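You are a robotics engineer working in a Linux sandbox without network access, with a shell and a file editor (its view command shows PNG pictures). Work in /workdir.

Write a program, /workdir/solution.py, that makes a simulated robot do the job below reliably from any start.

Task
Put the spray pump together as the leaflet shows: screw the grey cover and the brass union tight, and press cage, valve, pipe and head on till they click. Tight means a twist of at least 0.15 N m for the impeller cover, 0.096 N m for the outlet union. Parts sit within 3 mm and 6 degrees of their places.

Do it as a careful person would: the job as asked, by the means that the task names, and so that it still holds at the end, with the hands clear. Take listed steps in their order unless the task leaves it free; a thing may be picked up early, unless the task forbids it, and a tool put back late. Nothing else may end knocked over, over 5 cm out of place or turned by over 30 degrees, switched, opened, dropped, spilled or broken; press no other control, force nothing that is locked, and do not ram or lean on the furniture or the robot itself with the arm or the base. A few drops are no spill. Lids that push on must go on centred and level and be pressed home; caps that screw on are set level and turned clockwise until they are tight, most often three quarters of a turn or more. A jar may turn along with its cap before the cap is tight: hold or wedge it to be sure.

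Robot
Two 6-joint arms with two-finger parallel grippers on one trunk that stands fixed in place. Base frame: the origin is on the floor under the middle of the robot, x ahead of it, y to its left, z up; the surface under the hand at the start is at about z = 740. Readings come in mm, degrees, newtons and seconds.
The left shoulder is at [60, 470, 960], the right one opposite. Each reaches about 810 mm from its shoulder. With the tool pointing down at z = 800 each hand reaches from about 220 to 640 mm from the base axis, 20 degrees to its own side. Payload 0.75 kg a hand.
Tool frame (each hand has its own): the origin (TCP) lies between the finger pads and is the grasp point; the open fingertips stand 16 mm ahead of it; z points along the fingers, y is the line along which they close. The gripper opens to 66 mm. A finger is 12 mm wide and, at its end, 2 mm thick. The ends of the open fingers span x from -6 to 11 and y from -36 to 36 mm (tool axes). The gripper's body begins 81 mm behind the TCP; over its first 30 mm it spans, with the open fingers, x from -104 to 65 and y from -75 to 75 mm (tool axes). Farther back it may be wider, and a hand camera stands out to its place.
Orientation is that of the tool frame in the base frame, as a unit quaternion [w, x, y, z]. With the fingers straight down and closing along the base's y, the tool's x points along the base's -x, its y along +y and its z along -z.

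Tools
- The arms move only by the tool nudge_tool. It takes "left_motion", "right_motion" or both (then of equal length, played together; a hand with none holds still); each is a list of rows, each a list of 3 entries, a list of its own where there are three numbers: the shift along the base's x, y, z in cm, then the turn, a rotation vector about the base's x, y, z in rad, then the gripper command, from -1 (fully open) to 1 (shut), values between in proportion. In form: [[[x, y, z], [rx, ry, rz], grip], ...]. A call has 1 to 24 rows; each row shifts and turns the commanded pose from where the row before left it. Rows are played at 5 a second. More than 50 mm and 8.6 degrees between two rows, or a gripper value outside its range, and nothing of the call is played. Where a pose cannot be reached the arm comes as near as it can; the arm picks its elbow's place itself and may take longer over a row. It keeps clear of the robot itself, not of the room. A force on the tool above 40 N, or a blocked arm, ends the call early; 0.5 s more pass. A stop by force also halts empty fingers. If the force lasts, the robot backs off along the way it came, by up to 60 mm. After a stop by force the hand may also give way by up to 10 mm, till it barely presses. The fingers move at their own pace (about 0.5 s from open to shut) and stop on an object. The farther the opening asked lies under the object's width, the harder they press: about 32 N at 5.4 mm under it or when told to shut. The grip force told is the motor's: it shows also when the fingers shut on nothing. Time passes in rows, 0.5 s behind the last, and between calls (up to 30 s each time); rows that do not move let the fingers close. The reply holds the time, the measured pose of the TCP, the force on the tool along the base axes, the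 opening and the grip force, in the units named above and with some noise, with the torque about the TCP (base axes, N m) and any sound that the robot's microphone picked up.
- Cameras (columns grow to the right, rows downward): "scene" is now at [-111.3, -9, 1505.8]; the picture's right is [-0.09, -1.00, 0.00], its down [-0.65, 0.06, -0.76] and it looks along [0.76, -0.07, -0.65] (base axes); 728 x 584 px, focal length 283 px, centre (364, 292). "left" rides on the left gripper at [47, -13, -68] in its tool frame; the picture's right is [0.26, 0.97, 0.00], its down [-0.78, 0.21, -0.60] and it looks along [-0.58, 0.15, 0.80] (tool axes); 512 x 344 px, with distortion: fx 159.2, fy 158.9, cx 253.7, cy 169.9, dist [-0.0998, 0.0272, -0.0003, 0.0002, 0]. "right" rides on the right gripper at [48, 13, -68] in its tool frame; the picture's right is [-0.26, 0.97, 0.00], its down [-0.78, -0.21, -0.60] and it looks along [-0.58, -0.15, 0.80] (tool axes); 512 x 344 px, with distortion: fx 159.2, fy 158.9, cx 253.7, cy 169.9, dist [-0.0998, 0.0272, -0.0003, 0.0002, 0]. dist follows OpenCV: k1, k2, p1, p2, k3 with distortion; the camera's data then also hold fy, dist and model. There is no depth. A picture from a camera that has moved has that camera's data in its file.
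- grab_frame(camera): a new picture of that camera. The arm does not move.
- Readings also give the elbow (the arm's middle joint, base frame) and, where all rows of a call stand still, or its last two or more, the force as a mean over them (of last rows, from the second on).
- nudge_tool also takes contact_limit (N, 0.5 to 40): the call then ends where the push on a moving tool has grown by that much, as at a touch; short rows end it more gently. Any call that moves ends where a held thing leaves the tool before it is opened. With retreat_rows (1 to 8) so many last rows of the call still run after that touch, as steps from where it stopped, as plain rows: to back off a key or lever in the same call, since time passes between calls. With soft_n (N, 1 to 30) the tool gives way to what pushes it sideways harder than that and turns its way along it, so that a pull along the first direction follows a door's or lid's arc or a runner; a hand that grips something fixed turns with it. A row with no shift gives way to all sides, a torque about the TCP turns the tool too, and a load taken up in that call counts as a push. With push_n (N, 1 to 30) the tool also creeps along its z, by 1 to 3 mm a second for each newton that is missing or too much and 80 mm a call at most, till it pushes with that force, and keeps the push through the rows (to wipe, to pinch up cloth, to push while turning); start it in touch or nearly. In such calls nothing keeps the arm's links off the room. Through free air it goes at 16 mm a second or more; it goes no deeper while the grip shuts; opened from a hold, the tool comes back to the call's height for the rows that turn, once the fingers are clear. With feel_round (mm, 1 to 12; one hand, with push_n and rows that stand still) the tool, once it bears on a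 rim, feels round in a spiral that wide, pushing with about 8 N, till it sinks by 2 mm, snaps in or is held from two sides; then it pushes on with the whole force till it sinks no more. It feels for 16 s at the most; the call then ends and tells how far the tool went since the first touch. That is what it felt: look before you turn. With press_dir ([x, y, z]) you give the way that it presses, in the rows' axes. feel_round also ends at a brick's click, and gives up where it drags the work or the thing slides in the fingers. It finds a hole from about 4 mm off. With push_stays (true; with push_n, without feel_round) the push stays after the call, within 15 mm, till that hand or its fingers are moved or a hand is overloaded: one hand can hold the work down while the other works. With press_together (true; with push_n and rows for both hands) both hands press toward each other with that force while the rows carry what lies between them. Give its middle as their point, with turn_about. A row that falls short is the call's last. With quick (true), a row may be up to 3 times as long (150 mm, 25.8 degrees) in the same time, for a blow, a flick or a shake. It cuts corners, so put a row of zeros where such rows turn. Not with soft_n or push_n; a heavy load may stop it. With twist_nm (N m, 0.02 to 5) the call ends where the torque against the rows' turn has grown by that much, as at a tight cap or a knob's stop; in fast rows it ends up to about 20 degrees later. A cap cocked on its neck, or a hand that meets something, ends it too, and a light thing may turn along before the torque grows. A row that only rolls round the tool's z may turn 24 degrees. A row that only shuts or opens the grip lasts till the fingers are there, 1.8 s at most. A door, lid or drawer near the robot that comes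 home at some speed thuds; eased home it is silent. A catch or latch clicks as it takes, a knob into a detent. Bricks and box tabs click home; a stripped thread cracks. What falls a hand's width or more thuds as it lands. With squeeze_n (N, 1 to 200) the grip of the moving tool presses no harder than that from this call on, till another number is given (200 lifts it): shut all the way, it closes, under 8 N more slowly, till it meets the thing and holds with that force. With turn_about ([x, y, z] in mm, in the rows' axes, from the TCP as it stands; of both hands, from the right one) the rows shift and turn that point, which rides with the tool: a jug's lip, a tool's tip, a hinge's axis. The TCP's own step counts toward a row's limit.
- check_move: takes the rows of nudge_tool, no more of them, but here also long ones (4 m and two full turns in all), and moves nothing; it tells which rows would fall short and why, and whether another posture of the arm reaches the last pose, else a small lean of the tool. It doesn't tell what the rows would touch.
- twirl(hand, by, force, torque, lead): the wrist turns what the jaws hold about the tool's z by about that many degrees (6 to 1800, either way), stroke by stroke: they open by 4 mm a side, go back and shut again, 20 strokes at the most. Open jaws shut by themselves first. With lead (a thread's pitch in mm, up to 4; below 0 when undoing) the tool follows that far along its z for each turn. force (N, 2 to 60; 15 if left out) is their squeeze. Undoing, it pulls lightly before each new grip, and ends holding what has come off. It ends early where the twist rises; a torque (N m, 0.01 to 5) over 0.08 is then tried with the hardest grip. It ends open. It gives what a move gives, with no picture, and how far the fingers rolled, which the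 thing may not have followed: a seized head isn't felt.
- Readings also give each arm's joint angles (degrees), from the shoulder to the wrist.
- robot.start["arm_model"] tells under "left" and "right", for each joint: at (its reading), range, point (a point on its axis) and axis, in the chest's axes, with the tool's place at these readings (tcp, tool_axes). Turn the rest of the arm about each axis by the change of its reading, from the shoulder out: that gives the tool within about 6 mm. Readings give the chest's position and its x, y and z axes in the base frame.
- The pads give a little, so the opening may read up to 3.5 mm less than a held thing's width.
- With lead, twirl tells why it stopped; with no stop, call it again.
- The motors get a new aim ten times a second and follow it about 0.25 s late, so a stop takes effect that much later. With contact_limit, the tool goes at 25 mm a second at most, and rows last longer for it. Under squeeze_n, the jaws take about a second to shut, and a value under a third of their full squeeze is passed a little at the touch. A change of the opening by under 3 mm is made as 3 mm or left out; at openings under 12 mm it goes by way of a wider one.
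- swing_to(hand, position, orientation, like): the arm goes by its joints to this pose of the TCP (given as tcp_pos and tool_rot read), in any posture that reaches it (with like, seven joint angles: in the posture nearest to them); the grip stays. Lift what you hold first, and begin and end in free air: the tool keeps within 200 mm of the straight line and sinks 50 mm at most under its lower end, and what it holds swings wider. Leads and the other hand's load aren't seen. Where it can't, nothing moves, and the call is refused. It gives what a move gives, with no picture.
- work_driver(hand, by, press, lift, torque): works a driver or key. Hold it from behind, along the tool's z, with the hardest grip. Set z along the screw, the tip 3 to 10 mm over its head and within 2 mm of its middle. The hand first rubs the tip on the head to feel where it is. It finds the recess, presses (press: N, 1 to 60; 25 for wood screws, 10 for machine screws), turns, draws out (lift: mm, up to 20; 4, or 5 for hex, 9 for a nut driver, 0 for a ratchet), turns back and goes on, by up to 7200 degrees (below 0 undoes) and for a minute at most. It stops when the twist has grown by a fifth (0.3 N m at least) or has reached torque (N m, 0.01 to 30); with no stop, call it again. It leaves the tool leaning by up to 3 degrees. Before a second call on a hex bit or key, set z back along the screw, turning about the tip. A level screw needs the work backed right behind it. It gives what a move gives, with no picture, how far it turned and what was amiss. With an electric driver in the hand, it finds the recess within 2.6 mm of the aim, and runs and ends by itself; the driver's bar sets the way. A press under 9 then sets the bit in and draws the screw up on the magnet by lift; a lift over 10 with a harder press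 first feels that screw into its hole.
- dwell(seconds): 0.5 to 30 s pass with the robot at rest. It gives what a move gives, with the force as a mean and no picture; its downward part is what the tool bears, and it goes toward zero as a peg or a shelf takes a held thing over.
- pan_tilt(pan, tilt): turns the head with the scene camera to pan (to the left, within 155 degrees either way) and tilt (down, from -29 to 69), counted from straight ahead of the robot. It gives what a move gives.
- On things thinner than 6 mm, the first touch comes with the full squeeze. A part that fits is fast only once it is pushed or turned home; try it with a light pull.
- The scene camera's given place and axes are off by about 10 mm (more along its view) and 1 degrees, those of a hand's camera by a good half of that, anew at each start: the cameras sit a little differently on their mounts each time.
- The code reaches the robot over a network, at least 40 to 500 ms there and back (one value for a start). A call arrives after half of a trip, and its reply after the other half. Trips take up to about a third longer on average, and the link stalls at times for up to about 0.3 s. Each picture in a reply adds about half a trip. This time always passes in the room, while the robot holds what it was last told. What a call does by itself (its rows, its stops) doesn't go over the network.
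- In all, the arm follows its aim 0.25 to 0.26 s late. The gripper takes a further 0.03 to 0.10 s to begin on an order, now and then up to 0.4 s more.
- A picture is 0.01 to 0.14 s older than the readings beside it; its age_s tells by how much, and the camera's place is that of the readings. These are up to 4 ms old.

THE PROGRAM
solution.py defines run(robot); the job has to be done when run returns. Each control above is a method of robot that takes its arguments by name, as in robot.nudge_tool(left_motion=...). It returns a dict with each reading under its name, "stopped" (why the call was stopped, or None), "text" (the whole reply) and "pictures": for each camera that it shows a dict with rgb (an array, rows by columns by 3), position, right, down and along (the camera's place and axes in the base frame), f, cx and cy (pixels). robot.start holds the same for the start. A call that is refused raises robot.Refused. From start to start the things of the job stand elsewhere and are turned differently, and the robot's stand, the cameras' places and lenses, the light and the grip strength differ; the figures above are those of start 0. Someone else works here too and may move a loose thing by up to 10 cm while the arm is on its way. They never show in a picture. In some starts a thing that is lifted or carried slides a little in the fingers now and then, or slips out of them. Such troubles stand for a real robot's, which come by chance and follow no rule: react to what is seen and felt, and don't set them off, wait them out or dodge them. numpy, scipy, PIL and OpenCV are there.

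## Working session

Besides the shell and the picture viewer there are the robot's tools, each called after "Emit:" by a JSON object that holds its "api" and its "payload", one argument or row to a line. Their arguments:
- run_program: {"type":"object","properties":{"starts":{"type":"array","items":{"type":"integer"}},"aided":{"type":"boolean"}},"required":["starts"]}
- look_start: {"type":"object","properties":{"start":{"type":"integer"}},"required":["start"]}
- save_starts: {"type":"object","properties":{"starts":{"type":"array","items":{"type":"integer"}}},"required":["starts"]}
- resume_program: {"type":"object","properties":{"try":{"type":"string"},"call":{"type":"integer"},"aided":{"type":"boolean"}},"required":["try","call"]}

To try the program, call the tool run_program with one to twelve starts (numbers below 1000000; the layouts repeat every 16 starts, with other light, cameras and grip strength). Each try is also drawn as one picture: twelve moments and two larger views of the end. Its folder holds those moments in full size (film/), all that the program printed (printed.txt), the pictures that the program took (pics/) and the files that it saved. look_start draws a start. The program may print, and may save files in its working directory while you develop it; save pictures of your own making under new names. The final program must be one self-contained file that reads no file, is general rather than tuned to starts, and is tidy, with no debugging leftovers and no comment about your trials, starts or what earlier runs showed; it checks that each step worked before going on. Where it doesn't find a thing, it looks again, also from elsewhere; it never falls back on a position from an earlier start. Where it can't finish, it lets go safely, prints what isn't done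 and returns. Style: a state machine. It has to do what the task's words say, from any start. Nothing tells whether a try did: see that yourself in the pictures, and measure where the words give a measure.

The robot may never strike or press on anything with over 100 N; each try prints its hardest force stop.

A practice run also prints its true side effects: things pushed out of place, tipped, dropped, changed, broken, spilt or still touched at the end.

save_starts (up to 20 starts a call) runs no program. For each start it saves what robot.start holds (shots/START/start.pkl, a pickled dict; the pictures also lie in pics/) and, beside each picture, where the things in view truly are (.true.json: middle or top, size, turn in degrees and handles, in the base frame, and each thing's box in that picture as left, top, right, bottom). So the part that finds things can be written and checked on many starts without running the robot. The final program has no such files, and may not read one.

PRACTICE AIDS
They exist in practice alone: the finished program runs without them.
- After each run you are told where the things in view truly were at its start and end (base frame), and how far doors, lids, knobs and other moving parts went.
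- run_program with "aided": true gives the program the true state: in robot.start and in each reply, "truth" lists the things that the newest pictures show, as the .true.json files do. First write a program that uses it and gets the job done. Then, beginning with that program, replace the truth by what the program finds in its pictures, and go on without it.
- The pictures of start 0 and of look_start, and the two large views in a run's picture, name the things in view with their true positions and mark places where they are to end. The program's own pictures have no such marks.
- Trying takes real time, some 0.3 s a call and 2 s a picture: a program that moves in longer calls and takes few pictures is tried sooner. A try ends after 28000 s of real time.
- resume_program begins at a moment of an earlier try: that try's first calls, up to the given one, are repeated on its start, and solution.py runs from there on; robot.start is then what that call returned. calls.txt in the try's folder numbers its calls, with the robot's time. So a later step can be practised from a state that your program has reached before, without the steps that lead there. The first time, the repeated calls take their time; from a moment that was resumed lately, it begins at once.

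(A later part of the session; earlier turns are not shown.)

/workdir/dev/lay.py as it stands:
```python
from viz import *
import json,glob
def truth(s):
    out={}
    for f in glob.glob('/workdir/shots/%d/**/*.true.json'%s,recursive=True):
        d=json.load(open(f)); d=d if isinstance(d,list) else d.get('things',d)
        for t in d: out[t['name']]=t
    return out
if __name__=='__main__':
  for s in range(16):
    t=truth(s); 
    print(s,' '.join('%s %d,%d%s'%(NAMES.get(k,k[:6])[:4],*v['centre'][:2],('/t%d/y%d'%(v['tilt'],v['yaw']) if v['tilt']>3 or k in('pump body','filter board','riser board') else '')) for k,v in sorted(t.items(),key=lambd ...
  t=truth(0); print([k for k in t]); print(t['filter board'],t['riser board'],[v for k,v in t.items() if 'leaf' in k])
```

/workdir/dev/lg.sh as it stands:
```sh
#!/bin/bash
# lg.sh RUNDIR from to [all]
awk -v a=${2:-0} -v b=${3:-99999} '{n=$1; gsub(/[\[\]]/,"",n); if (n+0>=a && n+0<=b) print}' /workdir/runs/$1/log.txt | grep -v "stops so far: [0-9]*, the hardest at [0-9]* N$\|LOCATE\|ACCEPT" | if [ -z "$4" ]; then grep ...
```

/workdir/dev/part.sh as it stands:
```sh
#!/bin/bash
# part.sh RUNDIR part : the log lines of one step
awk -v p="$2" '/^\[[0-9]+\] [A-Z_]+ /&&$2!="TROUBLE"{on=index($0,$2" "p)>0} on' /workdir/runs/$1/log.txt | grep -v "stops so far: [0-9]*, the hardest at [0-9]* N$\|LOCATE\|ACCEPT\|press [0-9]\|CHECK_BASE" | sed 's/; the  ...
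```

Emit:
{"api": "resume_program", "payload": {
  "try": "050_start37",
  "call": 190,
  "aided": true
}}

```text
start 37: the program ran to its end; ended at 461 s after 66 calls; force stops 0; side effects: none; picture: runs/051_start37/film.png
truly, at the start (base frame, mm): pump body middle [601.0, -80.0, 771.0], turned -21.0 degrees; impeller middle [546.0, 102.0, 774.0], turned -60.0 degrees; seal ring middle [517.0, 186.0, 763.0], turned -90.0 degrees; coarse filter ring middle [592.0, 169.0, 756.0], turned -82.0 degrees; fine filter ring middle [475.0, 100.0, 755.0], turned -81.0 degrees; impeller cover middle [517.0, 269.0, 769.0], turned -90.0 degrees; filter cage middle [614.0, 287.0, 765.0], turned 110.0 degrees; check valve middle [564.0, -266.0, 760.0], turned -54.0 degrees; riser pipe middle [592.0, -220.0, 783.0], turned -87.0 degrees; spray head middle [572.0, -318.0, 764.0], turned -84.0 degrees; riser board middle [556.0, -260.0, 750.0], turned -87.0 degrees; filter board middle [559.0, 186.0, 752.0], turned -90.0 degrees
truly, at the end (base frame, mm): pump body middle [307.0, 7.0, 771.0], turned -86.0 degrees; impeller middle [306.0, 29.0, 781.0], turned -88.0 degrees; seal ring middle [509.0, 187.0, 763.0], turned -96.0 degrees; coarse filter ring middle [590.0, 167.0, 756.0], turned -81.0 degrees; fine filter ring middle [473.0, 98.0, 755.0], turned -81.0 degrees; impeller cover middle [514.0, 268.0, 769.0], turned -90.0 degrees; filter cage middle [611.0, 286.0, 765.0], turned 110.0 degrees; outlet union middle [642.0, -219.0, 753.0], turned -144.0 degrees; check valve middle [564.0, -266.0, 760.0], turned -54.0 degrees; riser pipe middle [592.0, -220.0, 783.0], turned -87.0 degrees; spray head middle [572.0, -318.0, 764.0], turned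 -84.0 degrees; filter board middle [556.0, 183.0, 752.0], turned -89.0 degrees; riser board middle [556.0, -260.0, 750.0], turned -87.0 degrees; pump leaflet middle [790.0, -20.0, 873.0], turned -90.0 degrees
Not done: seal, cover, blue ring, white ring, cage, union, valve, pipe, head
```

Emit:
{"api": "resume_program", "payload": {
  "try": "050_start40",
  "call": 150,
  "aided": true
}}

```text
start 40: the program ran to its end; ended at 585 s after 245 calls; force stops 0; side effects: none; picture: runs/052_start40/film.png
truly, at the start (base frame, mm): pump body middle [594.0, -25.0, 771.0], turned -9.0 degrees; impeller middle [486.0, 113.0, 774.0], turned 138.0 degrees; seal ring middle [515.0, 197.0, 763.0], turned -87.0 degrees; coarse filter ring middle [639.0, 136.0, 756.0], turned 51.0 degrees; fine filter ring middle [629.0, 207.0, 755.0], turned -86.0 degrees; impeller cover middle [528.0, 302.0, 769.0], turned 89.0 degrees; filter cage middle [630.0, 295.0, 765.0], turned -161.0 degrees; outlet union middle [498.0, -261.0, 762.0], turned 96.0 degrees; check valve middle [536.0, -142.0, 751.0], turned -105.0 degrees; riser pipe middle [597.0, -211.0, 783.0], turned -90.0 degrees; spray head middle [567.0, -306.0, 764.0], turned -61.0 degrees; folded yellow t-shirt middle [570.0, 777.0, 750.0], turned -91.0 degrees
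truly, at the end (base frame, mm): pump body middle [307.0, -1.0, 771.0], turned -86.0 degrees; impeller middle [305.0, 21.0, 781.0], turned 118.0 degrees; seal ring middle [516.0, 200.0, 761.0], turned -90.0 degrees; coarse filter ring middle [637.0, 133.0, 756.0], turned 51.0 degrees; fine filter ring middle [627.0, 205.0, 755.0], turned -86.0 degrees; impeller cover middle [531.0, 328.0, 765.0], turned 85.0 degrees; filter cage middle [639.0, 303.0, 761.0], turned -167.0 degrees; outlet union middle [498.0, -261.0, 762.0], turned 96.0 degrees; check valve middle [536.0, -142.0, 751.0], turned -105.0 degrees; riser pipe middle [597.0, -211.0, 783.0], turned -90.0 degrees; spray head middle [567.0, -306.0, 764.0], turned -61.0 degrees; filter board middle [554.0, 192.0, 752.0], turned -88.0 degrees; riser board middle [559.0, -249.0, 750.0], turned -90.0 degrees; pump leaflet middle [787.0, -16.0, 873.0], turned -88.0 degrees
Not done: seal, cover, blue ring, white ring, cage, union, valve, pipe, head
```

```bash
cd /workdir; ls runs | tail -3; for d in $(ls runs | tail -2); do echo == $d; grep "down\|shut\|displ\|TROUBLE" runs/$d/log.txt | sed 's/  */ /g' | cut -c1-170; done
```

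```text
050_start46
051_start37
052_start40
== 051_start37
[221] down lean 12 F 8 op 16 sq 200 (outer lower by 3.3) gap 16.5 F [ 5.1 -2.7 11.8] tips over est foot 0.1 tips z 762.1 true [517.0, 186.0, 763.0] 0
[223] shut gap 4.6 F [-0.4 0.1 12. ] tips over est foot 0.4 tips z 762.9 true [514.0, 186.0, 763.0] 1
[249] down lean 12 F 8 op 16 sq 200 (outer lower by 3.3) gap 16.3 F [ 3.9 -2. 8.5] tips over est foot 0.2 tips z 762.5 true [514.0, 187.0, 763.0] 0
[251] shut gap 4.6 F [ 3. -0.1 13.2] tips over est foot -1.0 tips z 762.1 true [510.0, 190.0, 769.0] 16
[256] displaced [509.0, 187.0, 763.0] 20
== 052_start40
[175] down lean 12 F 8 op 16 sq 200 (outer lower by 3.3) gap 16.6 F [-0.8 1.3 9.7] tips over est foot 0.2 tips z 761.4 true [516.0, 197.0, 763.0] 0
[177] shut gap 4.5 F [ 0.1 -0.9 7.3] tips over est foot 1.5 tips z 762.7 true [516.0, 194.0, 770.0] 15
[201] down lean 12 F 8 op 16 sq 200 (outer lower by 3.3) gap 16.6 F [2.5 1.2 8.2] tips over est foot -0.1 tips z 761.4 true [516.0, 195.0, 763.0] 0
[203] shut gap 4.5 F [-0.8 0.3 2.3] tips over est foot 0.3 tips z 761.9 true [516.0, 192.0, 763.0] 2
[229] down lean 20 F 8 op 16 sq 200 (outer lower by 5.5) gap 16.6 F [-5.7 3.5 8.1] tips over est foot -1.1 tips z 759.6 true [515.0, 190.0, 763.0] 0
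[231] shut gap 4.8 F [-2.2 0.6 7.5] tips over est foot -2.3 tips z 761.3 true [516.0, 186.0, 766.0] 5
[261] down lean 20 F 8 op 16 sq 200 (outer lower by 5.5) gap 16.0 F [ 3.7 -1.5 9.1] tips over est foot -1.4 tips z 759.7 true [517.0, 186.0, 763.0] 4
[263] shut gap 4.8 F [ 0.7 -0.9 13. ] tips over est foot -0.1 tips z 761.6 true [515.0, 185.0, 765.0] 7
[284] down lean 6 F 8 op 16 sq 200 (outer lower by 1.7) gap 15.7 F [ 3.7 -0.8 8.4] tips over est foot 0.5 tips z 762.1 true [514.0, 187.0, 763.0] 0
[286] shut gap 4.2 F [ 0.8 -0.7 10.9] tips over est foot -0.7 tips z 762.3 true [513.0, 185.0, 765.0] 7
[315] down lean 12 F 0 op 16 sq 200 (outer lower by 3.3) gap 16.3 F [-2.3 1.9 4.3] tips over est foot -1.0 tips z 761.3 true [513.0, 182.0, 763.0] 4
[317] shut gap 4.5 F [-3.7 2.1 4.5] tips over est foot 1.0 tips z 762.3 true [513.0, 181.0, 770.0] 17
[336] down lean 0 F 8 op 16 sq 200 (outer lower by -0.0) gap 16.6 F [ 7. -3.6 12. ] tips over est foot 1.6 tips z 763.3 true [512.0, 180.0, 763.0] 0
[338] shut gap 0.0 F [ 1.1 0. 12.3] tips over est foot 3.8 tips z 763.9 true [510.0, 182.0, 763.0] 1
[363] down lean 0 F 8 op 16 sq 200 (outer lower by -0.0) gap 16.3 F [ 2.1 -1.9 9.7] tips over est foot 1.8 tips z 763.0 true [510.0, 182.0, 763.0] 0
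[365] shut gap 3.8 F [-0.6 -0.8 10.2] tips over est foot 1.8 tips z 763.1 true [510.0, 182.0, 763.0] 1
[389] down lean 0 F 4 op 21 sq 200 (outer lower by -0.0) gap 20.8 F [-3.1 1.7 3.1] tips over est foot 1.8 tips z 763.2 true [510.0, 182.0, 763.0] 0
[391] shut gap 0.0 F [-0.1 -0.6 1.1] tips over est foot 0.7 tips z 762.1 true [510.0, 184.0, 763.0] 1
[395] displaced [516.0, 200.0, 761.0] 25
```

```bash
cd /workdir; ls runs | tail -3; cat solution.py; for s in 39 40 45; do echo "== $s"; dev/part.sh 050_start$s seal 125 | grep -v "RECOVER\|FETCH\|adopt\|INSERT\|touch" | sed -n '1,200p' | awk 'NR>3' | head -34; done
```

```text
050_start46
051_start37
052_start40
import sys; sys.path.insert(0,'/workdir/dev')
import x_wall2
def run(robot): x_wall2.run(robot)
== 39
[190] TROUBLE fetch it is not in the hand
[199] ASSESS seal est[519 186 762]/26/116 true[514 186 762]/27/167
[199] hold left slant 0 cost 2 direct 4.8
[216] jump seal 9.0/1 est[523 189 762]/26/115 true[519 189 761]/25/169 seal 0.85/64/3.4
[216] took gap 0.0 F 5.4 pad[-6.1 -12.4 8.1] axis[-2 0 -57] seal 0.85/64/3.4
[217] TROUBLE fetch it is not in the hand
[227] ASSESS seal est[521 189 764]/24/115 true[519 189 761]/25/170
[227] hold left slant 0 cost 3 direct 4.8
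[250] jump seal 9.5/3 est[515 186 761]/21/114 true[512 186 761]/25/171 seal 0.82/50/3.6
[250] took gap 0.0 F 7.3 pad[-12.5 4.5 9.4] axis[4 -1 -57] seal 0.82/50/3.6
[251] TROUBLE fetch it is not in the hand
[261] ASSESS seal est[519 187 763]/23/114 true[512 186 761]/25/171
[261] hold left slant 0 cost 10 direct 4.8
[291] took gap 4.5 F 3.4 pad[-4 -22.2 4.1] axis[-1 1 -57] seal 0.86/59/0.6
[293] held gap 4.2 F -2.3 est[515 187 798]/21/111 true[508 187 797]/21/175 pad[-3.8 -21.8 4.1] axis[-1 1 -57] seal 0.62/59/0.
[295] held gap 4.2 F 0.0 est[5.2 -8.1 92.7]/5 true[4.6 -7.5 92.2]/7 pad[-3.8 -22.3 4.6] axis[-1 1 -57] seal 0.68/60/0.7 body 
[320] held gap 4.2 F 9.8 est[0.6 -0.1 60.7]/6 true[0.6 0.5 60.2]/7 pad[-3.6 -22.5 4.4] axis[-0 1 -57] seal 0.93/40/0.3 body 0
[356] held gap 4.2 F 4.5 est[0.3 -0.8 61.6]/5 true[0.6 -0.5 61.2]/6 pad[-3.7 -22.3 4.6] axis[-1 2 -57] seal 0.82/56/0.7 body 
[371] held gap 4.2 F 4.4 est[0.2 -1.1 61]/5 true[0.6 -0.5 60.2]/7 pad[-3.6 -22.3 4.7] axis[-1 2 -57] seal 0.97/52/0.1 body 0.
[395] held gap 4.2 F 5.7 est[-1.8 -1.5 61.9]/5 true[-1 -1.5 61.2]/6 pad[-3.5 -22.5 4.1] axis[-3 2 -57] seal 0.86/60/1.0 body 
[415] held gap 4.2 F 4.1 est[0.3 0.4 61.5]/6 true[1 0.5 61.2]/6 pad[-3.4 -22.5 3.8] axis[-3 1 -57] seal 0.90/45/0.4 body 0.74
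[453] held gap 4.2 F 5.4 est[0.9 -3.2 62.5]/3 true[1 -2.5 62.2]/4 pad[-3.3 -22.5 4.1] axis[-4 3 -57] seal 0.80/59/1.4 body 0.
[455] TROUBLE insert it does not go in
[457] held gap 4.2 F -2.4 est[0.6 1.3 102.1]/6 true[0 2.5 102.2]/7 pad[-3.1 -22.5 4.2] axis[-4 2 -57] seal 0.76/59/1.0
[459] held gap 4.2 F 1.2 est[393 205 808]/44/-89 true[388 205 808]/47/-107 pad[-3 -22.7 4.9] axis[-5 3 -57] seal 0.74/60/0.8
[477] ASSESS seal est[389 220 743]/1/23 true[383 219 742]/0/-115
[477] hold left slant 0 cost 9 direct 4.8
[500] took gap 3.9 F 5.4 pad[-0.4 -22.4 3.5] axis[0 0 -57] seal 0.85/58/0.7
[502] held gap 3.9 F -2.9 est[387 218 780]/3/-28 true[382 218 780]/1/-113 pad[-0 -22.6 3.8] axis[1 0 -57] seal 0.58/58/0.7
[504] held gap 3.9 F 0.7 est[3.5 -9.8 92.2]/5 true[4 -9.5 92.2]/6 pad[-0.4 -22.7 4] axis[2 0 -57] seal 0.72/58/0.8 body 0.64/
[522] held gap 3.9 F 6.1 est[0.5 -1.2 61.4]/5 true[0 -0.5 61.2]/7 pad[-0.2 -22.7 4.2] axis[2 1 -57] seal 0.89/51/0.4 body 0.7
[547] held gap 3.9 F 6.4 est[0.4 -0.9 61.6]/5 true[0 -1.5 61.2]/6 pad[-0.3 -22.6 4.3] axis[1 2 -57] seal 0.93/49/0.4 body 0.7
[571] held gap 3.9 F 5.3 est[0.8 -0.7 61.4]/6 true[1 0.5 61.2]/7 pad[-0.2 -22.7 4] axis[1 1 -57] seal 0.91/47/0.2 body 0.74/1
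[592] held gap 3.9 F 5.9 est[0.1 -1 62.3]/5 true[0 -0.5 61.2]/6 pad[-0.3 -22.5 3.9] axis[1 2 -57] seal 0.84/55/0.5 body 0.70/
== 40
[175] took gap 0.0 F 0.6 pad[21.6 9.1 1.4] axis[2 0 -57] seal 0.27/56/1.6
[176] TROUBLE fetch it is not in the hand
[185] ASSESS seal est[515 215 761]/22/85 true[517 213 760]/22/123
[185] hold left slant 0 cost 3 direct 4.8
[204] jump seal 0.5/8 est[512 215 762]/24/107 true[514 213 762]/26/122 seal 0.89/64/2.3
[204] took gap 0.0 F 1.2 pad[12.6 18.3 8.5] axis[-0 9 -56] seal 0.89/64/2.3
[205] TROUBLE fetch it is not in the hand
[215] ASSESS seal est[511 214 762]/23/96 true[514 212 761]/23/120
[215] hold left slant 0 cost 4 direct 4.8
[238] jump seal 7.0/7 est[518 213 762]/25/80 true[520 210 761]/23/124 seal 0.94/50/2.8
[238] took gap 0.0 F 1.6 pad[13.5 -9.2 3.9] axis[2 6 -57] seal 0.94/50/2.8
[239] TROUBLE fetch it is not in the hand
[248] ASSESS seal est[518 213 763]/25/73 true[519 210 761]/23/124
[248] hold left slant 0 cost 9 direct 4.8
[269] took gap 0.0 F 3.0 pad[-21.8 0 5.6] axis[0 0 -57] seal 0.86/63/1.2
[270] TROUBLE fetch it is not in the hand
[281] ASSESS seal est[518 210 761]/23/70 true[520 207 761]/23/128
[281] hold left slant 0 cost 13 direct 4.8
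[301] took gap 0.0 F 1.4 pad[8.3 24.5 7.7] axis[0 3 -57] seal 0.90/66/3.1
[302] TROUBLE fetch it is not in the hand
[311] ASSESS seal est[518 209 763]/26/68 true[519 206 761]/25/125
[311] hold left slant 0 cost 18 direct 4.8
[333] took gap 0.0 F 1.1 pad[6.1 -17 4.2] axis[2 4 -57] seal 0.90/52/1.8
[334] TROUBLE fetch it is not in the hand
[345] ASSESS seal est[518 204 762]/25/42 true[518 202 762]/27/144
[345] hold left slant 0 cost 23 direct 4.8
[369] took gap 4.5 F 3.1 pad[-22.7 2.7 5.3] axis[-2 5 -57] seal 0.90/60/1.4
[371] held gap 4.5 F -2.4 est[515 206 801]/23/46 true[516 203 800]/25/142 pad[-22.6 2.5 5.2] axis[-1 5 -57] seal 0.89/60/0.4
[374] held gap 4.5 F -1.9 est[1 -9.8 87.6]/6 true[1.5 -8.6 87.2]/6 pad[-22.8 2.4 5.1] axis[-2 4 -57] seal 0.78/61/0.9 body 0.
[397] held gap 4.5 F 10.5 est[-0.1 -0.4 61.2]/5 true[0.5 0.4 60.2]/6 pad[-22.5 2.9 4.6] axis[-2 4 -57] seal 0.87/52/0.9 body 
[427] held gap 4.5 F 7.6 est[-0 0.3 61.9]/5 true[0.5 0.4 61.2]/6 pad[-22.5 2.8 4.2] axis[-3 6 -57] seal 0.91/50/1.5 body 0.78
[463] held gap 4.5 F 8.7 est[0 -1.6 62.5]/3 true[0.5 -1.6 62.2]/6 pad[-22.3 2.6 4.6] axis[-5 8 -56] seal 0.79/60/1.5 body 0.7
[489] held gap 4.5 F 9.2 est[-1.1 -0.5 61.6]/7 true[-1.5 -0.6 60.2]/8 pad[-22.4 2.9 4.1] axis[-6 6 -56] seal 0.88/61/1.1 body
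[510] held gap 4.2 F 9.2 est[-1 -0.3 61.9]/8 true[-0.5 -0.6 60.2]/8 pad[-22.3 3 3.4] axis[-8 3 -56] seal 0.83/57/1.7 body 0.6
== 45
[158] held gap 4.5 F -2.6 est[507 132 797]/2/-113 true[503 137 797]/2/177 pad[-15.8 16.3 7.3] axis[3 1 -57] seal 0.89/62/0.4
[160] held gap 4.5 F -1.4 est[4.5 -8.3 92.2]/3 true[4.4 -9 92.2]/6 pad[-15.5 16.3 7.7] axis[2 3 -57] seal 0.71/63/0.9 body 0.
[161] ! r3 LEFT
[162] TROUBLE insert the left arm was stopped (r3 LEFT
[169] unseen seal seal 0.49/103/3.1
[171] unseen seal seal 0.47/50/1.1
[173] ASSESS seal est[-1.8 -8.3 57]/6 true[-1.6 -11 59.2]/20
[173] hold left slant 0 cost 11 direct 4.8
[176] jump seal 1.8/9 est[-1.6 -9.8 58]/14 true[-1.6 -11 59.2]/20 seal 0.83/83/1.6
[195] jump seal 6.3/9 est[2.4 -15.2 60.1]/7 true[2.4 -16 61.2]/10 seal 0.72/60/4.8
[195] took gap 0.0 F 0.3 pad[-24 -7.7 9.8] axis[-0 9 -56] seal 0.72/60/4.8
[196] TROUBLE fetch it is not in the hand
[203] unseen seal seal 0.45/102/1.7
[205] unseen seal seal 0.43/44/1.4
[207] unseen seal seal 0.40/68/1.9
[207] TROUBLE locate it is not to be seen at its seat
[359] ASSESS seal est[346 -28 758]/0/-97 true[307 8 801]/20/94
[359] hold right slant 0 cost 3 direct 4.8
[362] unseen seal seal 0.28/59/2.4
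[364] unseen seal seal 0.29/50/2.1
[364] TROUBLE fetch it is no longer where it was
[529] FINISH seal t=1160
```

```bash
cd /workdir; sed -n 120,160p src/c_shapes.py; grep -n "def stain" -A12 src/d_sight.py; grep -n "def likeness" -A16 src/d_sight.py; grep -n "def balance" -A16 src/d_sight.py
```

```text
def hand_points(gap):
    """Points all over the hand's surface, in the tool's frame: first those of the fingers, then those of its body."""
    ribs = [(0, 5), (1, 6), (2, 4), (3, 7), (4, 8)]
    along = np.linspace(0, 1, 10)[:, None] ** 1.5
    blade = np.concatenate([Finger.BLADE[a] * (1 - along) + Finger.BLADE[b] * along for a, b in ribs] + [Finger.ROOT])
    fingers = np.concatenate([(blade + [0, gap / 2, 0]) * [1, side, 1] for side in (-1, 1)])
    boxes = [((30, 65), (-34, 34), (-90, -62)), ((-104, -30), (-32, 32), (-125, -85)), ((-30, 30), (-75, 75), (-110, -80))]
    grids = [np.meshgrid(np.linspace(*x, 4), np.linspace(*y, 6), z) for x, y, z in boxes]
    return fingers, np.concatenate([np.stack(grid, -1).reshape(-1, 3) for grid in grids])


NECK, OUTLET = -21.7, 43.4
SHAPES = {
    "body": [tube(16.4, 19.4, 48, 62.5, x=NECK), tube(6.5, 11.8, 6.5, 55, x=OUTLET),
             turned((13.2, 5.1), (13.2, 9), half=(50.6, 22.7)),
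             turned((11.2, 6.5), (11.2, 50.9), x=NECK, half=(17.75, 17.75)),
             turned((2, 6.5), (2, 48), x=20, half=(14, 5.2))],
    "impeller": [turned((7.7, 0), (7.7, 24.6)), turned((15.1, 24.4), (15.1, 24.9)),
                 turned((14, 24.9), (13, 31.8), sharp=False), turned((4.2, 31.8), (4.2, 49.3), (3.7, 50))],
    "seal": [tube(19.9, 25.7, 0.6, 1.9)],
    "cover": [turned((26.2, 0), (26.2, 11.5), (8.7, 11.5), (8.7, 39.4))],
    "blue ring": [tube(9.3, 20.7, 0, 12.9)],
    "white ring": [tube(9.6, 21.0, 0, 11.2)],
    "cage": [Solid([(0, 0), (24.8, 0), (24.8, 30.1), (0, 32)])],
    "union": [turned((5.2, 0), (6.2, 9), (12.5, 9), (12.5, 21.3), (5.8, 21.3), (5.8, 31.2), (5.2, 34))],
    "valve": [Solid([(0, 12), (7.2, 12), (7.2, 0), (10.5, 0), (10.5, 16), (10.6, 16), (10.6, 21.2), (10.5, 28),
                     (5.3, 28), (5.3, 38.4), (4.3, 40), (0, 40)])],
    "pipe": [turned((8.5, 0), (8.5, 56), (4.4, 56), (4.4, 66.2), (3.5, 68))],
    "head": [Solid([(0, 12), (5.8, 12), (5.8, 0), (8.1, 0), (8.1, 21), (18.9, 21), (18.9, 28.7), (13, 30), (0, 30)])],
}

# A part's colour, its log brightness against the wood, and the tilts at which it comes to rest.
Look = namedtuple("Look", "tint shade rests")
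LOOKS = {"body": Look("grey", -1.1, (0,)), "impeller": Look("grey", 0.0, (0, 74)), "seal": Look("red", -0.3, (0,)),
         "cover": Look("grey", 0.0, (0, 122)), "blue ring": Look("blue", -0.7, (0,)), "white ring": Look("grey", 0.3, (0,)),
         "cage": Look("grey", -1.0, (0, 90, 180)), "union": Look("yellow", -0.6, (90,)), "valve": Look("teal", -0.3, (0, 90)),
         "pipe": Look("grey", 0.1, (0, 90)), "head": Look("yellow", -0.1, (0, 62, 180))}
81:    def stain(self, tint):
82-        """How much each pixel has of a tint, from 0 to 1."""
83-        if tint not in self.stains:
84-            own = np.array(TINTS[tint], np.float32)
85-            share = self.colour @ own / (own @ own)
86-            astray = np.linalg.norm(self.colour - np.clip(share, 0, 1 + norm(own))[..., None] * own, axis=2) / norm(own)
87-            self.stains[tint] = np.clip((share - 0.2) / 0.4, 0, 1) * np.clip((0.6 - astray) / 0.25, 0, 1)
88-        return self.stains[tint]
89-
90-    def silhouette(self, solids, M, margin=6):
91-        """The mask of solids at pose M in a window round them, and that window's upper left pixel."""
92-        rims = [np.clip(self.pixels(apply(M, solid.rims)), -300, 800) for solid in solids]
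93-        every = np.concatenate([rim.reshape(-1, 2) for rim in rims])
116:    def likeness(self, stain, solids, M):
117-        """How much of the stain a silhouette holds, how much lies round it, and how much lighter it is than that."""
118-        mask, corner = self.silhouette(solids, M)
119-        stain, free, light = (window(image, corner, mask.shape) for image in (stain, self.free, self.light))
120-        inside = (mask > 0) & (free > 0)
121-        band = (grown(mask, 6) > grown(mask, 2)) & (free > 0)
122-        if inside.sum() < 10 or band.sum() < 10:
123-            return 0.0, 0.0, 0.0
124-        return stain[inside].mean(), stain[band].mean(), np.median(light[inside]) - np.median(light[band])
125-
126-    def outline(self, solids, M, others=()):
127-        """The visible edge points of solids at pose M: places, pixels, normals, their gain for a twist, weights."""
128-        eye = inverse(M)[:3, 3]
129-        points, tangents, outward, weights = (np.concatenate(c) for c in zip(*[s.edges(eye) for s in solids if s.sharp]))
130-        seen = apply(M, points)
131-        keep = np.nonzero((weights > 0) & (seen[:, 2] > 12) & (sample(self.free, self.pixels(seen)) > 0.99))[0]
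132-        for screens, N in [(solids, M), *others]:
65:    def balance(self, camera):
66-        """Marks where the picture shows the work area, and takes its colours against the wood there."""
67-        height, width = self.free.shape
68-        grid = np.stack(np.meshgrid(np.arange(1.5, width, 4), np.arange(1.5, height, 4)), -1)
69-        rays = (self.rays(grid) @ camera[:3, :3].T).reshape(*grid.shape[:2], 3)
70-        spots = camera[:2, 3] + rays[..., :2] * (BOARD - camera[2, 3]) / np.minimum(rays[..., 2:], -1e-3)
71-        inside = ((spots > WORK_AREA[0]) & (spots < WORK_AREA[1])).all(-1).astype(np.uint8)
72-        self.table = cv2.resize(inside, (width, height), interpolation=cv2.INTER_NEAREST) * self.free > 0
73-        logs = np.log(cv2.GaussianBlur(self.rgb, (0, 0), 0.7) + 3)
74-        self.colour, self.light = logs[..., [0, 2]] - logs[..., [1]], logs.mean(2)
75-        colours = self.colour[self.table if self.table.sum() > 2000 else self.free > 0][::7]
76-        woody = (np.abs(colours - [0.25, -0.4]) < [0.15, 0.25]).all(1)
77-        self.colour -= np.median(colours[woody] if woody.sum() > 100 else colours, 0)
78-        woody = ((np.abs(self.colour - [0.06, -0.12]) < [0.14, 0.22]).all(2) * self.free)[..., None]
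79-        self.colour -= cv2.blur(self.colour * woody, (41, 41)) / (cv2.blur(woody, (41, 41))[..., None] + 0.1)
80-
81-    def stain(self, tint):
```

```bash
cd /workdir; for s in 36 37 44; do echo "== $s"; dev/part.sh 050_start$s union 140 | grep -v "RECOVER\|FETCH\|adopt\|INSERT" | head -12; done; for s in 34 38 41 43 46; do echo "== $s"; dev/part.sh 050_start$s union 140 | grep  "hold\|took\|held" | head -3; done
```

```text
== 36
[575] ASSESS union est[557 -224 752]/92/1 true[549 -229 762]/90/-2
[575] hold right slant 100 cost 28 stage 16
[577] jump union 8.5/1 est[555 -228 759]/92/-0 true[549 -229 762]/90/-2 unio 0.63/65/3.6
[594] took gap 24.4 F 2.0 pad[2.7 -0 16.3] axis[-56 1 9] unio 0.63/46/0.8
[596] held gap 24.4 F -2.7 est[553 -230 793]/93/-2 true[547 -229 795]/91/-1 pad[2.7 0.5 16.6] axis[-56 -1 10] unio 0.75/45/1.1
[596] SET_DOWN union t=903
[597] ! r9 LEFT
[598] TROUBLE set_down the right arm was stopped (r9 LEFT
[607] ASSESS union est[321 -148 751]/123/-84 true[318 -147 753]/121/-95
[607] hold right slant -120 cost 29 stage 16
[629] took gap 24.4 F 2.0 pad[1.7 -0.4 18] axis[50 0 28] unio 0.56/42/1.1
[631] held gap 24.4 F -2.7 est[321 -147 790]/122/-84 true[318 -146 793]/121/-94 pad[1.5 -0.5 18.5] axis[50 0 27] unio 0.82/40/1.1
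== 37
[910] ASSESS union est[641 -219 750]/88/125 true[641 -219 753]/90/125
[910] hold right slant -60 cost 32 direct 16
[922] touch F [-5.4 -3.7 6.1] short by [0.5 -0.8 11.8]
[922] TROUBLE fetch something is in the fingers' way
[931] ASSESS union est[640 -217 752]/88/125 true[641 -219 753]/90/125
[931] hold right slant 70 cost 38 stage 16
[947] touch F [-5.6 -3.3 5.8] short by [0.5 -0.8 6.5]
[960] took gap 24.2 F 0.0 pad[-5.1 1.5 18.5] axis[-54 -1 -17] unio 0.84/46/1.1
[962] held gap 24.2 F -3.4 est[638 -216 785]/93/123 true[639 -217 786]/90/124 pad[-5.4 1.6 18.5] axis[-54 -1 -17] unio 0.79/46/0.3
[962] SET_DOWN union t=1776
[964] held gap 24.2 F 0.5 est[396 -208 802]/90/90 true[397 -208 804]/87/-97 pad[-5.3 1.7 18.5] axis[-54 -1 -17] unio 0.76/46/0.3
[965] ! r6 LEFT
== 44
[630] ASSESS union est[420 -420 749]/86/138 true[420 -415 753]/90/140
[630] hold right slant -50 cost 17 direct 16
[646] took gap 24.3 F 1.7 pad[-0.5 0.2 17.1] axis[46 0 -33] unio 0.56/41/1.3
[647] ! r8 LEFT
[648] TROUBLE fetch the right arm was stopped (r8 LEFT
[657] ASSESS union est[412 -504 751]/117/121 true[415 -499 753]/121/-174
[657] hold right slant 90 cost 29 stage 16
[674] took gap 24.5 F 0.5 pad[-0.3 -0.1 16.3] axis[-57 -0 2] unio 0.74/50/0.7
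[676] held gap 24.5 F -3.9 est[411 -505 789]/122/119 true[414 -500 792]/121/-175 pad[0 0.1 15.8] axis[-57 -0 3] unio 0.70/50/1.0
[676] SET_DOWN union t=1009
[678] held gap 24.5 F 0.5 est[388 -211 797]/90/91 true[388 -206 799]/89/83 pad[0.3 0.2 16] axis[-57 -0 3] unio 0.82/47/0.4
[690] ASSESS union est[398 -208 750]/92/89 true[396 -205 753]/90/91
== 34
[969] hold right slant -50 cost 16 direct 16
[986] took gap 24.8 F 2.3 pad[0.6 -0.1 16.2] axis[43 -0 -38] unio 0.61/43/1.1
[988] held gap 24.8 F -3.5 est[506 -254 798]/90/110 true[501 -256 797]/90/111 pad[0.6 -0.4 16.5] axis[42 -1 -38] unio 0.62/41/0.6
== 38
[639] hold right slant -60 cost 38 direct 16
[658] took gap 24.6 F 4.0 pad[-1 -0.1 15.6] axis[48 -0 -31] unio 0.75/41/0.7
[660] held gap 24.6 F -2.7 est[568 -194 796]/89/-92 true[564 -203 796]/90/-93 pad[-0.8 -0.2 15.9] axis[48 -0 -31] unio 0.75/41/0.6
== 41
[667] hold right slant -50 cost 16 direct 16
[684] took gap 24.5 F 3.5 pad[0.9 0 16.5] axis[44 0 -36] unio 0.66/35/0.9
[686] held gap 24.5 F -3.3 est[498 -255 796]/91/134 true[501 -252 798]/90/134 pad[1.2 -0.6 16.8] axis[45 -1 -35] unio 0.55/40/1.2
== 43
[629] hold right slant -40 cost 29 direct 16
[646] took gap 24.6 F 1.2 pad[1 0 15.1] axis[38 1 -42] unio 0.63/39/1.4
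[648] held gap 24.6 F -3.4 est[601 -239 796]/92/178 true[608 -240 796]/89/-180 pad[1.6 0.2 14.8] axis[40 2 -41] unio 0.59/39/1.2
== 46
[541] hold right slant -90 cost 31 stage 16
[561] took gap 24.1 F 0.1 pad[1.1 -0.2 15.7] axis[57 -0 -3] unio 0.65/48/1.3
[563] held gap 24.1 F -2.8 est[551 -275 794]/89/-86 true[550 -266 797]/89/-86 pad[0.9 -0.1 15.9] axis[57 -1 -4] unio 0.86/48/0.7
```

```bash
cd /workdir; for d in runs/050_start*; do awk -v d=$(basename $d) '/^\[[0-9]+\] [A-Z_]+ /&&$2!="TROUBLE"{p=$3} /TROUBLE/&&p!="seal"{s=$0; sub(/^\[[0-9]+\] TROUBLE /,"",s); print d, $1, p, substr(s,1,70)}' $d/log.txt; done; for d in runs/050_start*; do grep FINISH $d/log.txt; done
```

```text
050_start33 [346] blue fetch there is no way to take it
050_start33 [355] blue fetch there is no way to take it
050_start33 [364] blue fetch there is no way to take it
050_start33 [373] blue fetch there is no way to take it
050_start33 [382] blue fetch there is no way to take it
050_start33 [391] blue fetch there is no way to take it
050_start33 [400] blue fetch there is no way to take it
050_start33 [409] blue fetch there is no way to take it
050_start34 [353] impeller insert it does not go in
050_start36 [430] white fetch it is no longer where it was
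050_start36 [598] union set_down the right arm was stopped (stopped in row 9 (right hand): the
050_start37 [616] blue insert a pose is out of reach
050_start37 [659] blue fetch it is not to be seen in the hand
050_start37 [922] union fetch something is in the fingers' way
050_start37 [966] union set_down the right arm was stopped (stopped in row 6 (right hand): the
050_start38 [243] cover fetch it is no longer where it was
050_start38 [487] white fetch it is not to be seen in the hand
050_start38 [979] head set_down a pose is out of reach
050_start43 [393] blue fetch it is not to be seen in the hand
050_start44 [648] union fetch the right arm was stopped (stopped in row 8 (right hand): the he
[413] FINISH blue ring t=850 cpu=67
[1384] FINISH body t=1896 cpu=114
[1022] FINISH body t=1528 cpu=107
[1400] FINISH body t=2578 cpu=151
[1113] FINISH body t=1717 cpu=107
[1287] FINISH seal t=1910 cpu=85
[761] FINISH seal t=1162 cpu=67
[1056] FINISH body t=1576 cpu=100
[1047] FINISH body t=1568 cpu=108
[1172] FINISH body t=1759 cpu=120
[529] FINISH seal t=1160 cpu=84
[962] FINISH body t=1393 cpu=101
```

```bash
cd /workdir; f(){ dev/lg.sh 050_start$1 $2 $3 | grep -v "adopt\|CHECK_BASE\|RECOVER\|FETCH" | cut -c1-150; echo; }; f 34 180 372; f 37 560 700; f 38 455 510; f 43 365 420;  f 38 955 1000
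```

```text
[190] touch F [0.2 -6.7 10.4] short by [1.9 -0.9 2.6]
[191] held gap 7.6 F 10.4 est[0.7 -1.4 37.4]/5 true[0.5 -0.6 37]/10 pad[-2.7 1.8 40.5] axis[46 6 -33] impe 0.51/43/1.9 body 0.77/73/0.6
[215] touch F [-3.5 -6 4.1] short by [-0.3 0.8 5.2]
[216] held gap 7.3 F 4.1 est[1.5 -1.4 38.5]/0 true[-0.5 1.4 39]/19 pad[0.4 1.6 40.1] axis[48 8 -29] impe 0.41/14/0.2 body 0.88/43/3.2
[235] jump body 3.6/0 est[307 14 771]/1/-86 true[304 12 771]/0/-86 body 0.74/38/1.2
[267] touch F [-1.6 -2.8 6.5] short by [1.8 -0.4 5.7]
[268] jump body 3.8/0 est[306 18 771]/1/-85 true[303 16 771]/0/-85 body 0.87/45/1.3
[268] held gap 7.3 F 6.5 est[1.4 -3.3 39.4]/1 true[-0.1 0.4 39]/19 pad[0.8 1.8 39.6] axis[48 7 -30] impe 0.62/15/0.2 body 0.87/45/1.3
[286] jump body 4.5/0 est[305 22 771]/1/-85 true[302 20 771]/0/-85 body 0.75/51/1.5
[290] jump body 3.5/0 est[304 25 771]/1/-84 true[301 23 771]/0/-84 body 0.97/41/1.2
[295] jump body 4.2/0 est[303 30 771]/1/-84 true[301 27 771]/0/-85 body 0.92/39/1.4
[308] touch F [-0.4 -5.1 8.2] short by [1.1 -0.5 5.3]
[309] jump body 5.6/0 est[302 35 771]/1/-83 true[299 33 771]/0/-84 body 0.76/55/1.8
[309] held gap 7.6 F 8.2 est[2.7 -4.3 39.1]/1 true[0.3 -0.6 38]/19 pad[0.8 1.9 39.8] axis[48 8 -30] impe 0.47/15/0.5 body 0.76/55/1.8
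[350] touch F [-0.6 -5.4 6.3] short by [1.5 -1 5.3]
[351] held gap 7.3 F 6.3 est[1.7 -3.1 38.6]/1 true[0.6 0.5 38]/18 pad[0.3 2 40.2] axis[48 8 -29] impe 0.79/15/0.2 body 0.68/51/1.7
[353] TROUBLE insert it does not go in
[355] held gap 7.3 F -2.4 est[-0.4 -2.7 79.7]/1 true[-0.4 0.5 80]/18 pad[0.2 1.9 40.5] axis[48 9 -30] impe 0.59/16/0.3
[357] held gap 7.3 F 1.1 est[387 -213 796]/58/116 true[385 -215 796]/55/122 pad[0.1 -0.5 43.4] axis[39 4 -42] impe 0.68/13/0.8
[364] touch F [-0.3 -0.1 6.3] short by [0.4 -0.1 1.2]

[582] ! stopped in row 3 (left hand): the held thing left the tool
[584] took gap 38.1 F 7.1 pad[0.5 0.1 6.8] axis[-20 2 -53] blue 0.54/59/1.4
[586] held gap 37.8 F -2.2 est[587 174 775]/1/81 true[587 175 776]/0/-171 pad[0.7 -0 7] axis[-18 1 -54] blue 0.56/60/1.3
[586] INSERT blue ring t=1153
[588] held gap 37.8 F -0.9 est[-1.7 4.8 123.9]/2 true[-1.9 5.3 125]/1 pad[-0.2 0.3 7.8] axis[-16 -0 -55] blue 0.47/63/1.7 body 0.64/159/0.8 cove 0.65/
[616] held gap 37.6 F 1.3 est[-0.3 0.1 87]/43 true[-1.9 3.3 91]/22 pad[0.2 -0.2 11.3] axis[26 0 -51] blue 0.68/48/1.2 body 0.67/129/0.2 cove 0.66/59/0
[616] TROUBLE insert a pose is out of reach
[618] held gap 37.6 F -2.6 est[-0.1 -0 122.1]/43 true[-1.9 3.3 126]/22 pad[0.2 0 11.6] axis[26 -0 -51] blue 0.61/58/0.5
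[620] jump blue ring 1.0/10 est[394 209 793]/9/-31 true[394 208 798]/21/-175 blue 0.63/70/1.5
[620] held gap 37.6 F 1.2 est[394 209 793]/9/-30 true[394 208 798]/21/-175 pad[-0.6 1.5 11.1] axis[18 1 -54] blue 0.63/70/1.5
[636] ASSESS blue ring est[391 211 746]/1/-88 true[391 211 747]/0/-172
[636] hold left slant 0 cost 2 direct 8.5
[655] ! stopped in row 3 (left hand): the held thing left the tool
[657] took gap 39.2 F 2.9 pad[-0.2 -1.3 8.4] axis[46 -4 -33] blue 0.42/65/1.4
[659] unseen blue ring blue 0.10/69/1.4
[659] TROUBLE fetch it is not to be seen in the hand
[661] unseen blue ring blue 0.07/67/1.4
[669] ASSESS blue ring est[386 217 745]/1/-15 true[385 217 747]/0/-167
[669] hold left slant 0 cost 3 direct 8.5
[686] ! stopped in row 3 (left hand): the held thing left the tool
[688] took gap 38.3 F 4.5 pad[-1 -1.3 5.9] axis[-1 3 -57] blue 0.61/67/1.3
[690] held gap 37.8 F -2.2 est[380 222 777]/0/-148 true[381 221 778]/2/-168 pad[-0.7 -1.3 6.3] axis[1 3 -57] blue 0.37/65/0.9
[690] INSERT blue ring t=1322
[693] held gap 37.8 F 1.3 est[0.3 -7.4 121.5]/0 true[-0.9 -5.7 123]/1 pad[-0.9 -2.1 6.7] axis[1 3 -57] blue 0.60/65/1.2 body 0.56/136/0.6 cove 0.73/57

[463] ASSESS blue ring est[0.1 0.1 68.9]/2 true[0.5 0.4 68]/0
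[467] ASSESS white ring est[620 166 758]/2/-121 true[622 160 755]/0/-10
[467] hold left slant -30 cost 8 direct 7.5
[483] ! stopped in row 2 (left hand): the held thing left the tool
[485] took gap 37.0 F 4.5 pad[-0.5 0 7] axis[26 2 -51] whit 0.48/58/1.5
[487] TROUBLE fetch it is not to be seen in the hand
[489] unseen white ring whit 0.12/62/1.4
[498] ASSESS white ring est[616 169 757]/2/-127 true[617 163 755]/0/-10
[498] hold left slant 20 cost 7 direct 7.5

[367] ASSESS cover est[-0.2 0.9 56.4]/2 true[-0.2 0.3 55]/0
[371] ASSESS blue ring est[633 64 752]/22/-58 true[635 64 754]/22/84
[371] hold left slant 60 cost 32 stage 8.5
[391] took gap 39.4 F 2.8 pad[2.1 -1.7 5.3] axis[-50 0 -28] blue 1.00/22/1.1
[393] unseen blue ring blue 0.24/22/1.1
[393] TROUBLE fetch it is not to be seen in the hand
[395] unseen blue ring blue 0.10/23/1.2
[403] ASSESS blue ring est[634 66 752]/21/-49 true[637 65 754]/21/86
[403] hold left slant -60 cost 34 direct 8.5

[975] took gap 15.7 F 2.2 pad[-1.7 0.3 6.2] axis[44 0 37] head 0.62/76/0.7
[977] held gap 15.7 F -3.4 est[723 -187 787]/178/40 true[720 -197 786]/179/18 pad[-2.2 0.1 6.2] axis[43 -0 37] head 0.67/77/0.7
[977] SET_DOWN head t=1503
[979] held gap 15.4 F -2.1 est[397 -206 812]/177/49 true[395 -211 811]/178/33 pad[-1.6 0.2 6.4] axis[44 -0 37] head 0.71/77/0.7
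[979] TROUBLE set_down a pose is out of reach
[981] held gap 15.4 F -2.5 est[397 -204 847]/177/59 true[394 -210 847]/178/33 pad[-1.4 0.3 6.1] axis[44 0 37] head 0.67/77/0.4
[984] held gap 15.4 F 0.8 est[387 -212 800]/84/120 true[384 -218 800]/83/-61 pad[-0.9 0.3 5.9] axis[44 -0 36] head 0.80/78/0.6
[991] touch F [-0.8 -3.4 8] short by [-0.8 -0.1 1.2]
```

```bash
cd /workdir; cp -r src src_050; dev/lg.sh 050_start33 330 358 | cut -c1-140; cat dev/dry.py
```

```text
[333] tighten 0.48 q5 -26
[340] ASSESS cover est[-0.3 0.5 56.1]/2 true[-0.2 0.6 55]/0
[340] CHECK_BASE blue ring t=674
[346] adopt blue ring est[653 62 752]/17/-33 true[650 69 753]/18/76
[346] ASSESS blue ring est[653 62 752]/17/-33 true[650 69 753]/18/76
[346] FETCH blue ring t=689
[346] TROUBLE fetch there is no way to take it
[346] RECOVER blue ring est[653 62 752]/17/-33 true[650 69 753]/18/76
[348] CHECK_BASE blue ring t=694
[355] adopt blue ring est[653 62 751]/17/-35 true[650 69 753]/18/76
[355] ASSESS blue ring est[653 62 751]/17/-35 true[650 69 753]/18/76
[355] FETCH blue ring t=711
[355] TROUBLE fetch there is no way to take it
[355] RECOVER blue ring est[653 62 751]/17/-35 true[650 69 753]/18/76
[357] CHECK_BASE blue ring t=716
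from lay import *
import pickle,time
class Fake:
    def __init__(s,k): s.start=pickle.load(open('/workdir/shots/%d/start.pkl'%k,'rb'))
def world(k):
    W=World(Fake(k)); 
    for n,t in truth(k).items():
        if n in NAMES: W.put(W.parts[NAMES[n]],tpose(t),np.eye(6))
    return W
if __name__=='__main__':
  for k in eval(sys.argv[1]):
    W=world(k); P=Planner(W); out=[]; t0=time.time()
    for n in ['body',*SEATS]:
        p=W.parts[n]; s=n[:4]
        for it in range(3):
            try: h=P.choose(p,[])
            except Trouble: s+=' NOWAY'; break
            s+=' %s%d/%.0f'%(h.arm.side[0].upper(),h.slant,h.cost)
            if h.direct: break
            W.hand_over(p,None); a=h.arm; loc=inverse(h.tool)@p.pose; q0=p.local; p.holder,p.local=a,loc; land=P.laying(a,p,h.grip.width)@loc; p.holder=None
            tilt=angle_between(land[:3,2],UP); p.local=land
            if n=='body':
                off=wrap(heading_of(land[:3,0])+90); s+='>%d'%off
                if abs(off)<=20.1: break
            else:
                s+='>t%.0f,h%.0f'%(tilt,heading_of(land[:3,2]))
                rest=dict(LANDINGS[n])[round(tilt)]; R=rot_z(heading_of(land[:3,2]))@rot_y(rest); p.local=pose(R,[*land[:2,3],740-(p.rims@R[2]).min()])
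        if n!='body': W.put(p,W.body.pose@pose(p=[SEATS[n].x,0,SEATS[n].home]),np.eye(6),W.body)
        out.append(s)
    print(k,'%.0fs'%(time.time()-t0),' | '.join(out),flush=True)
```

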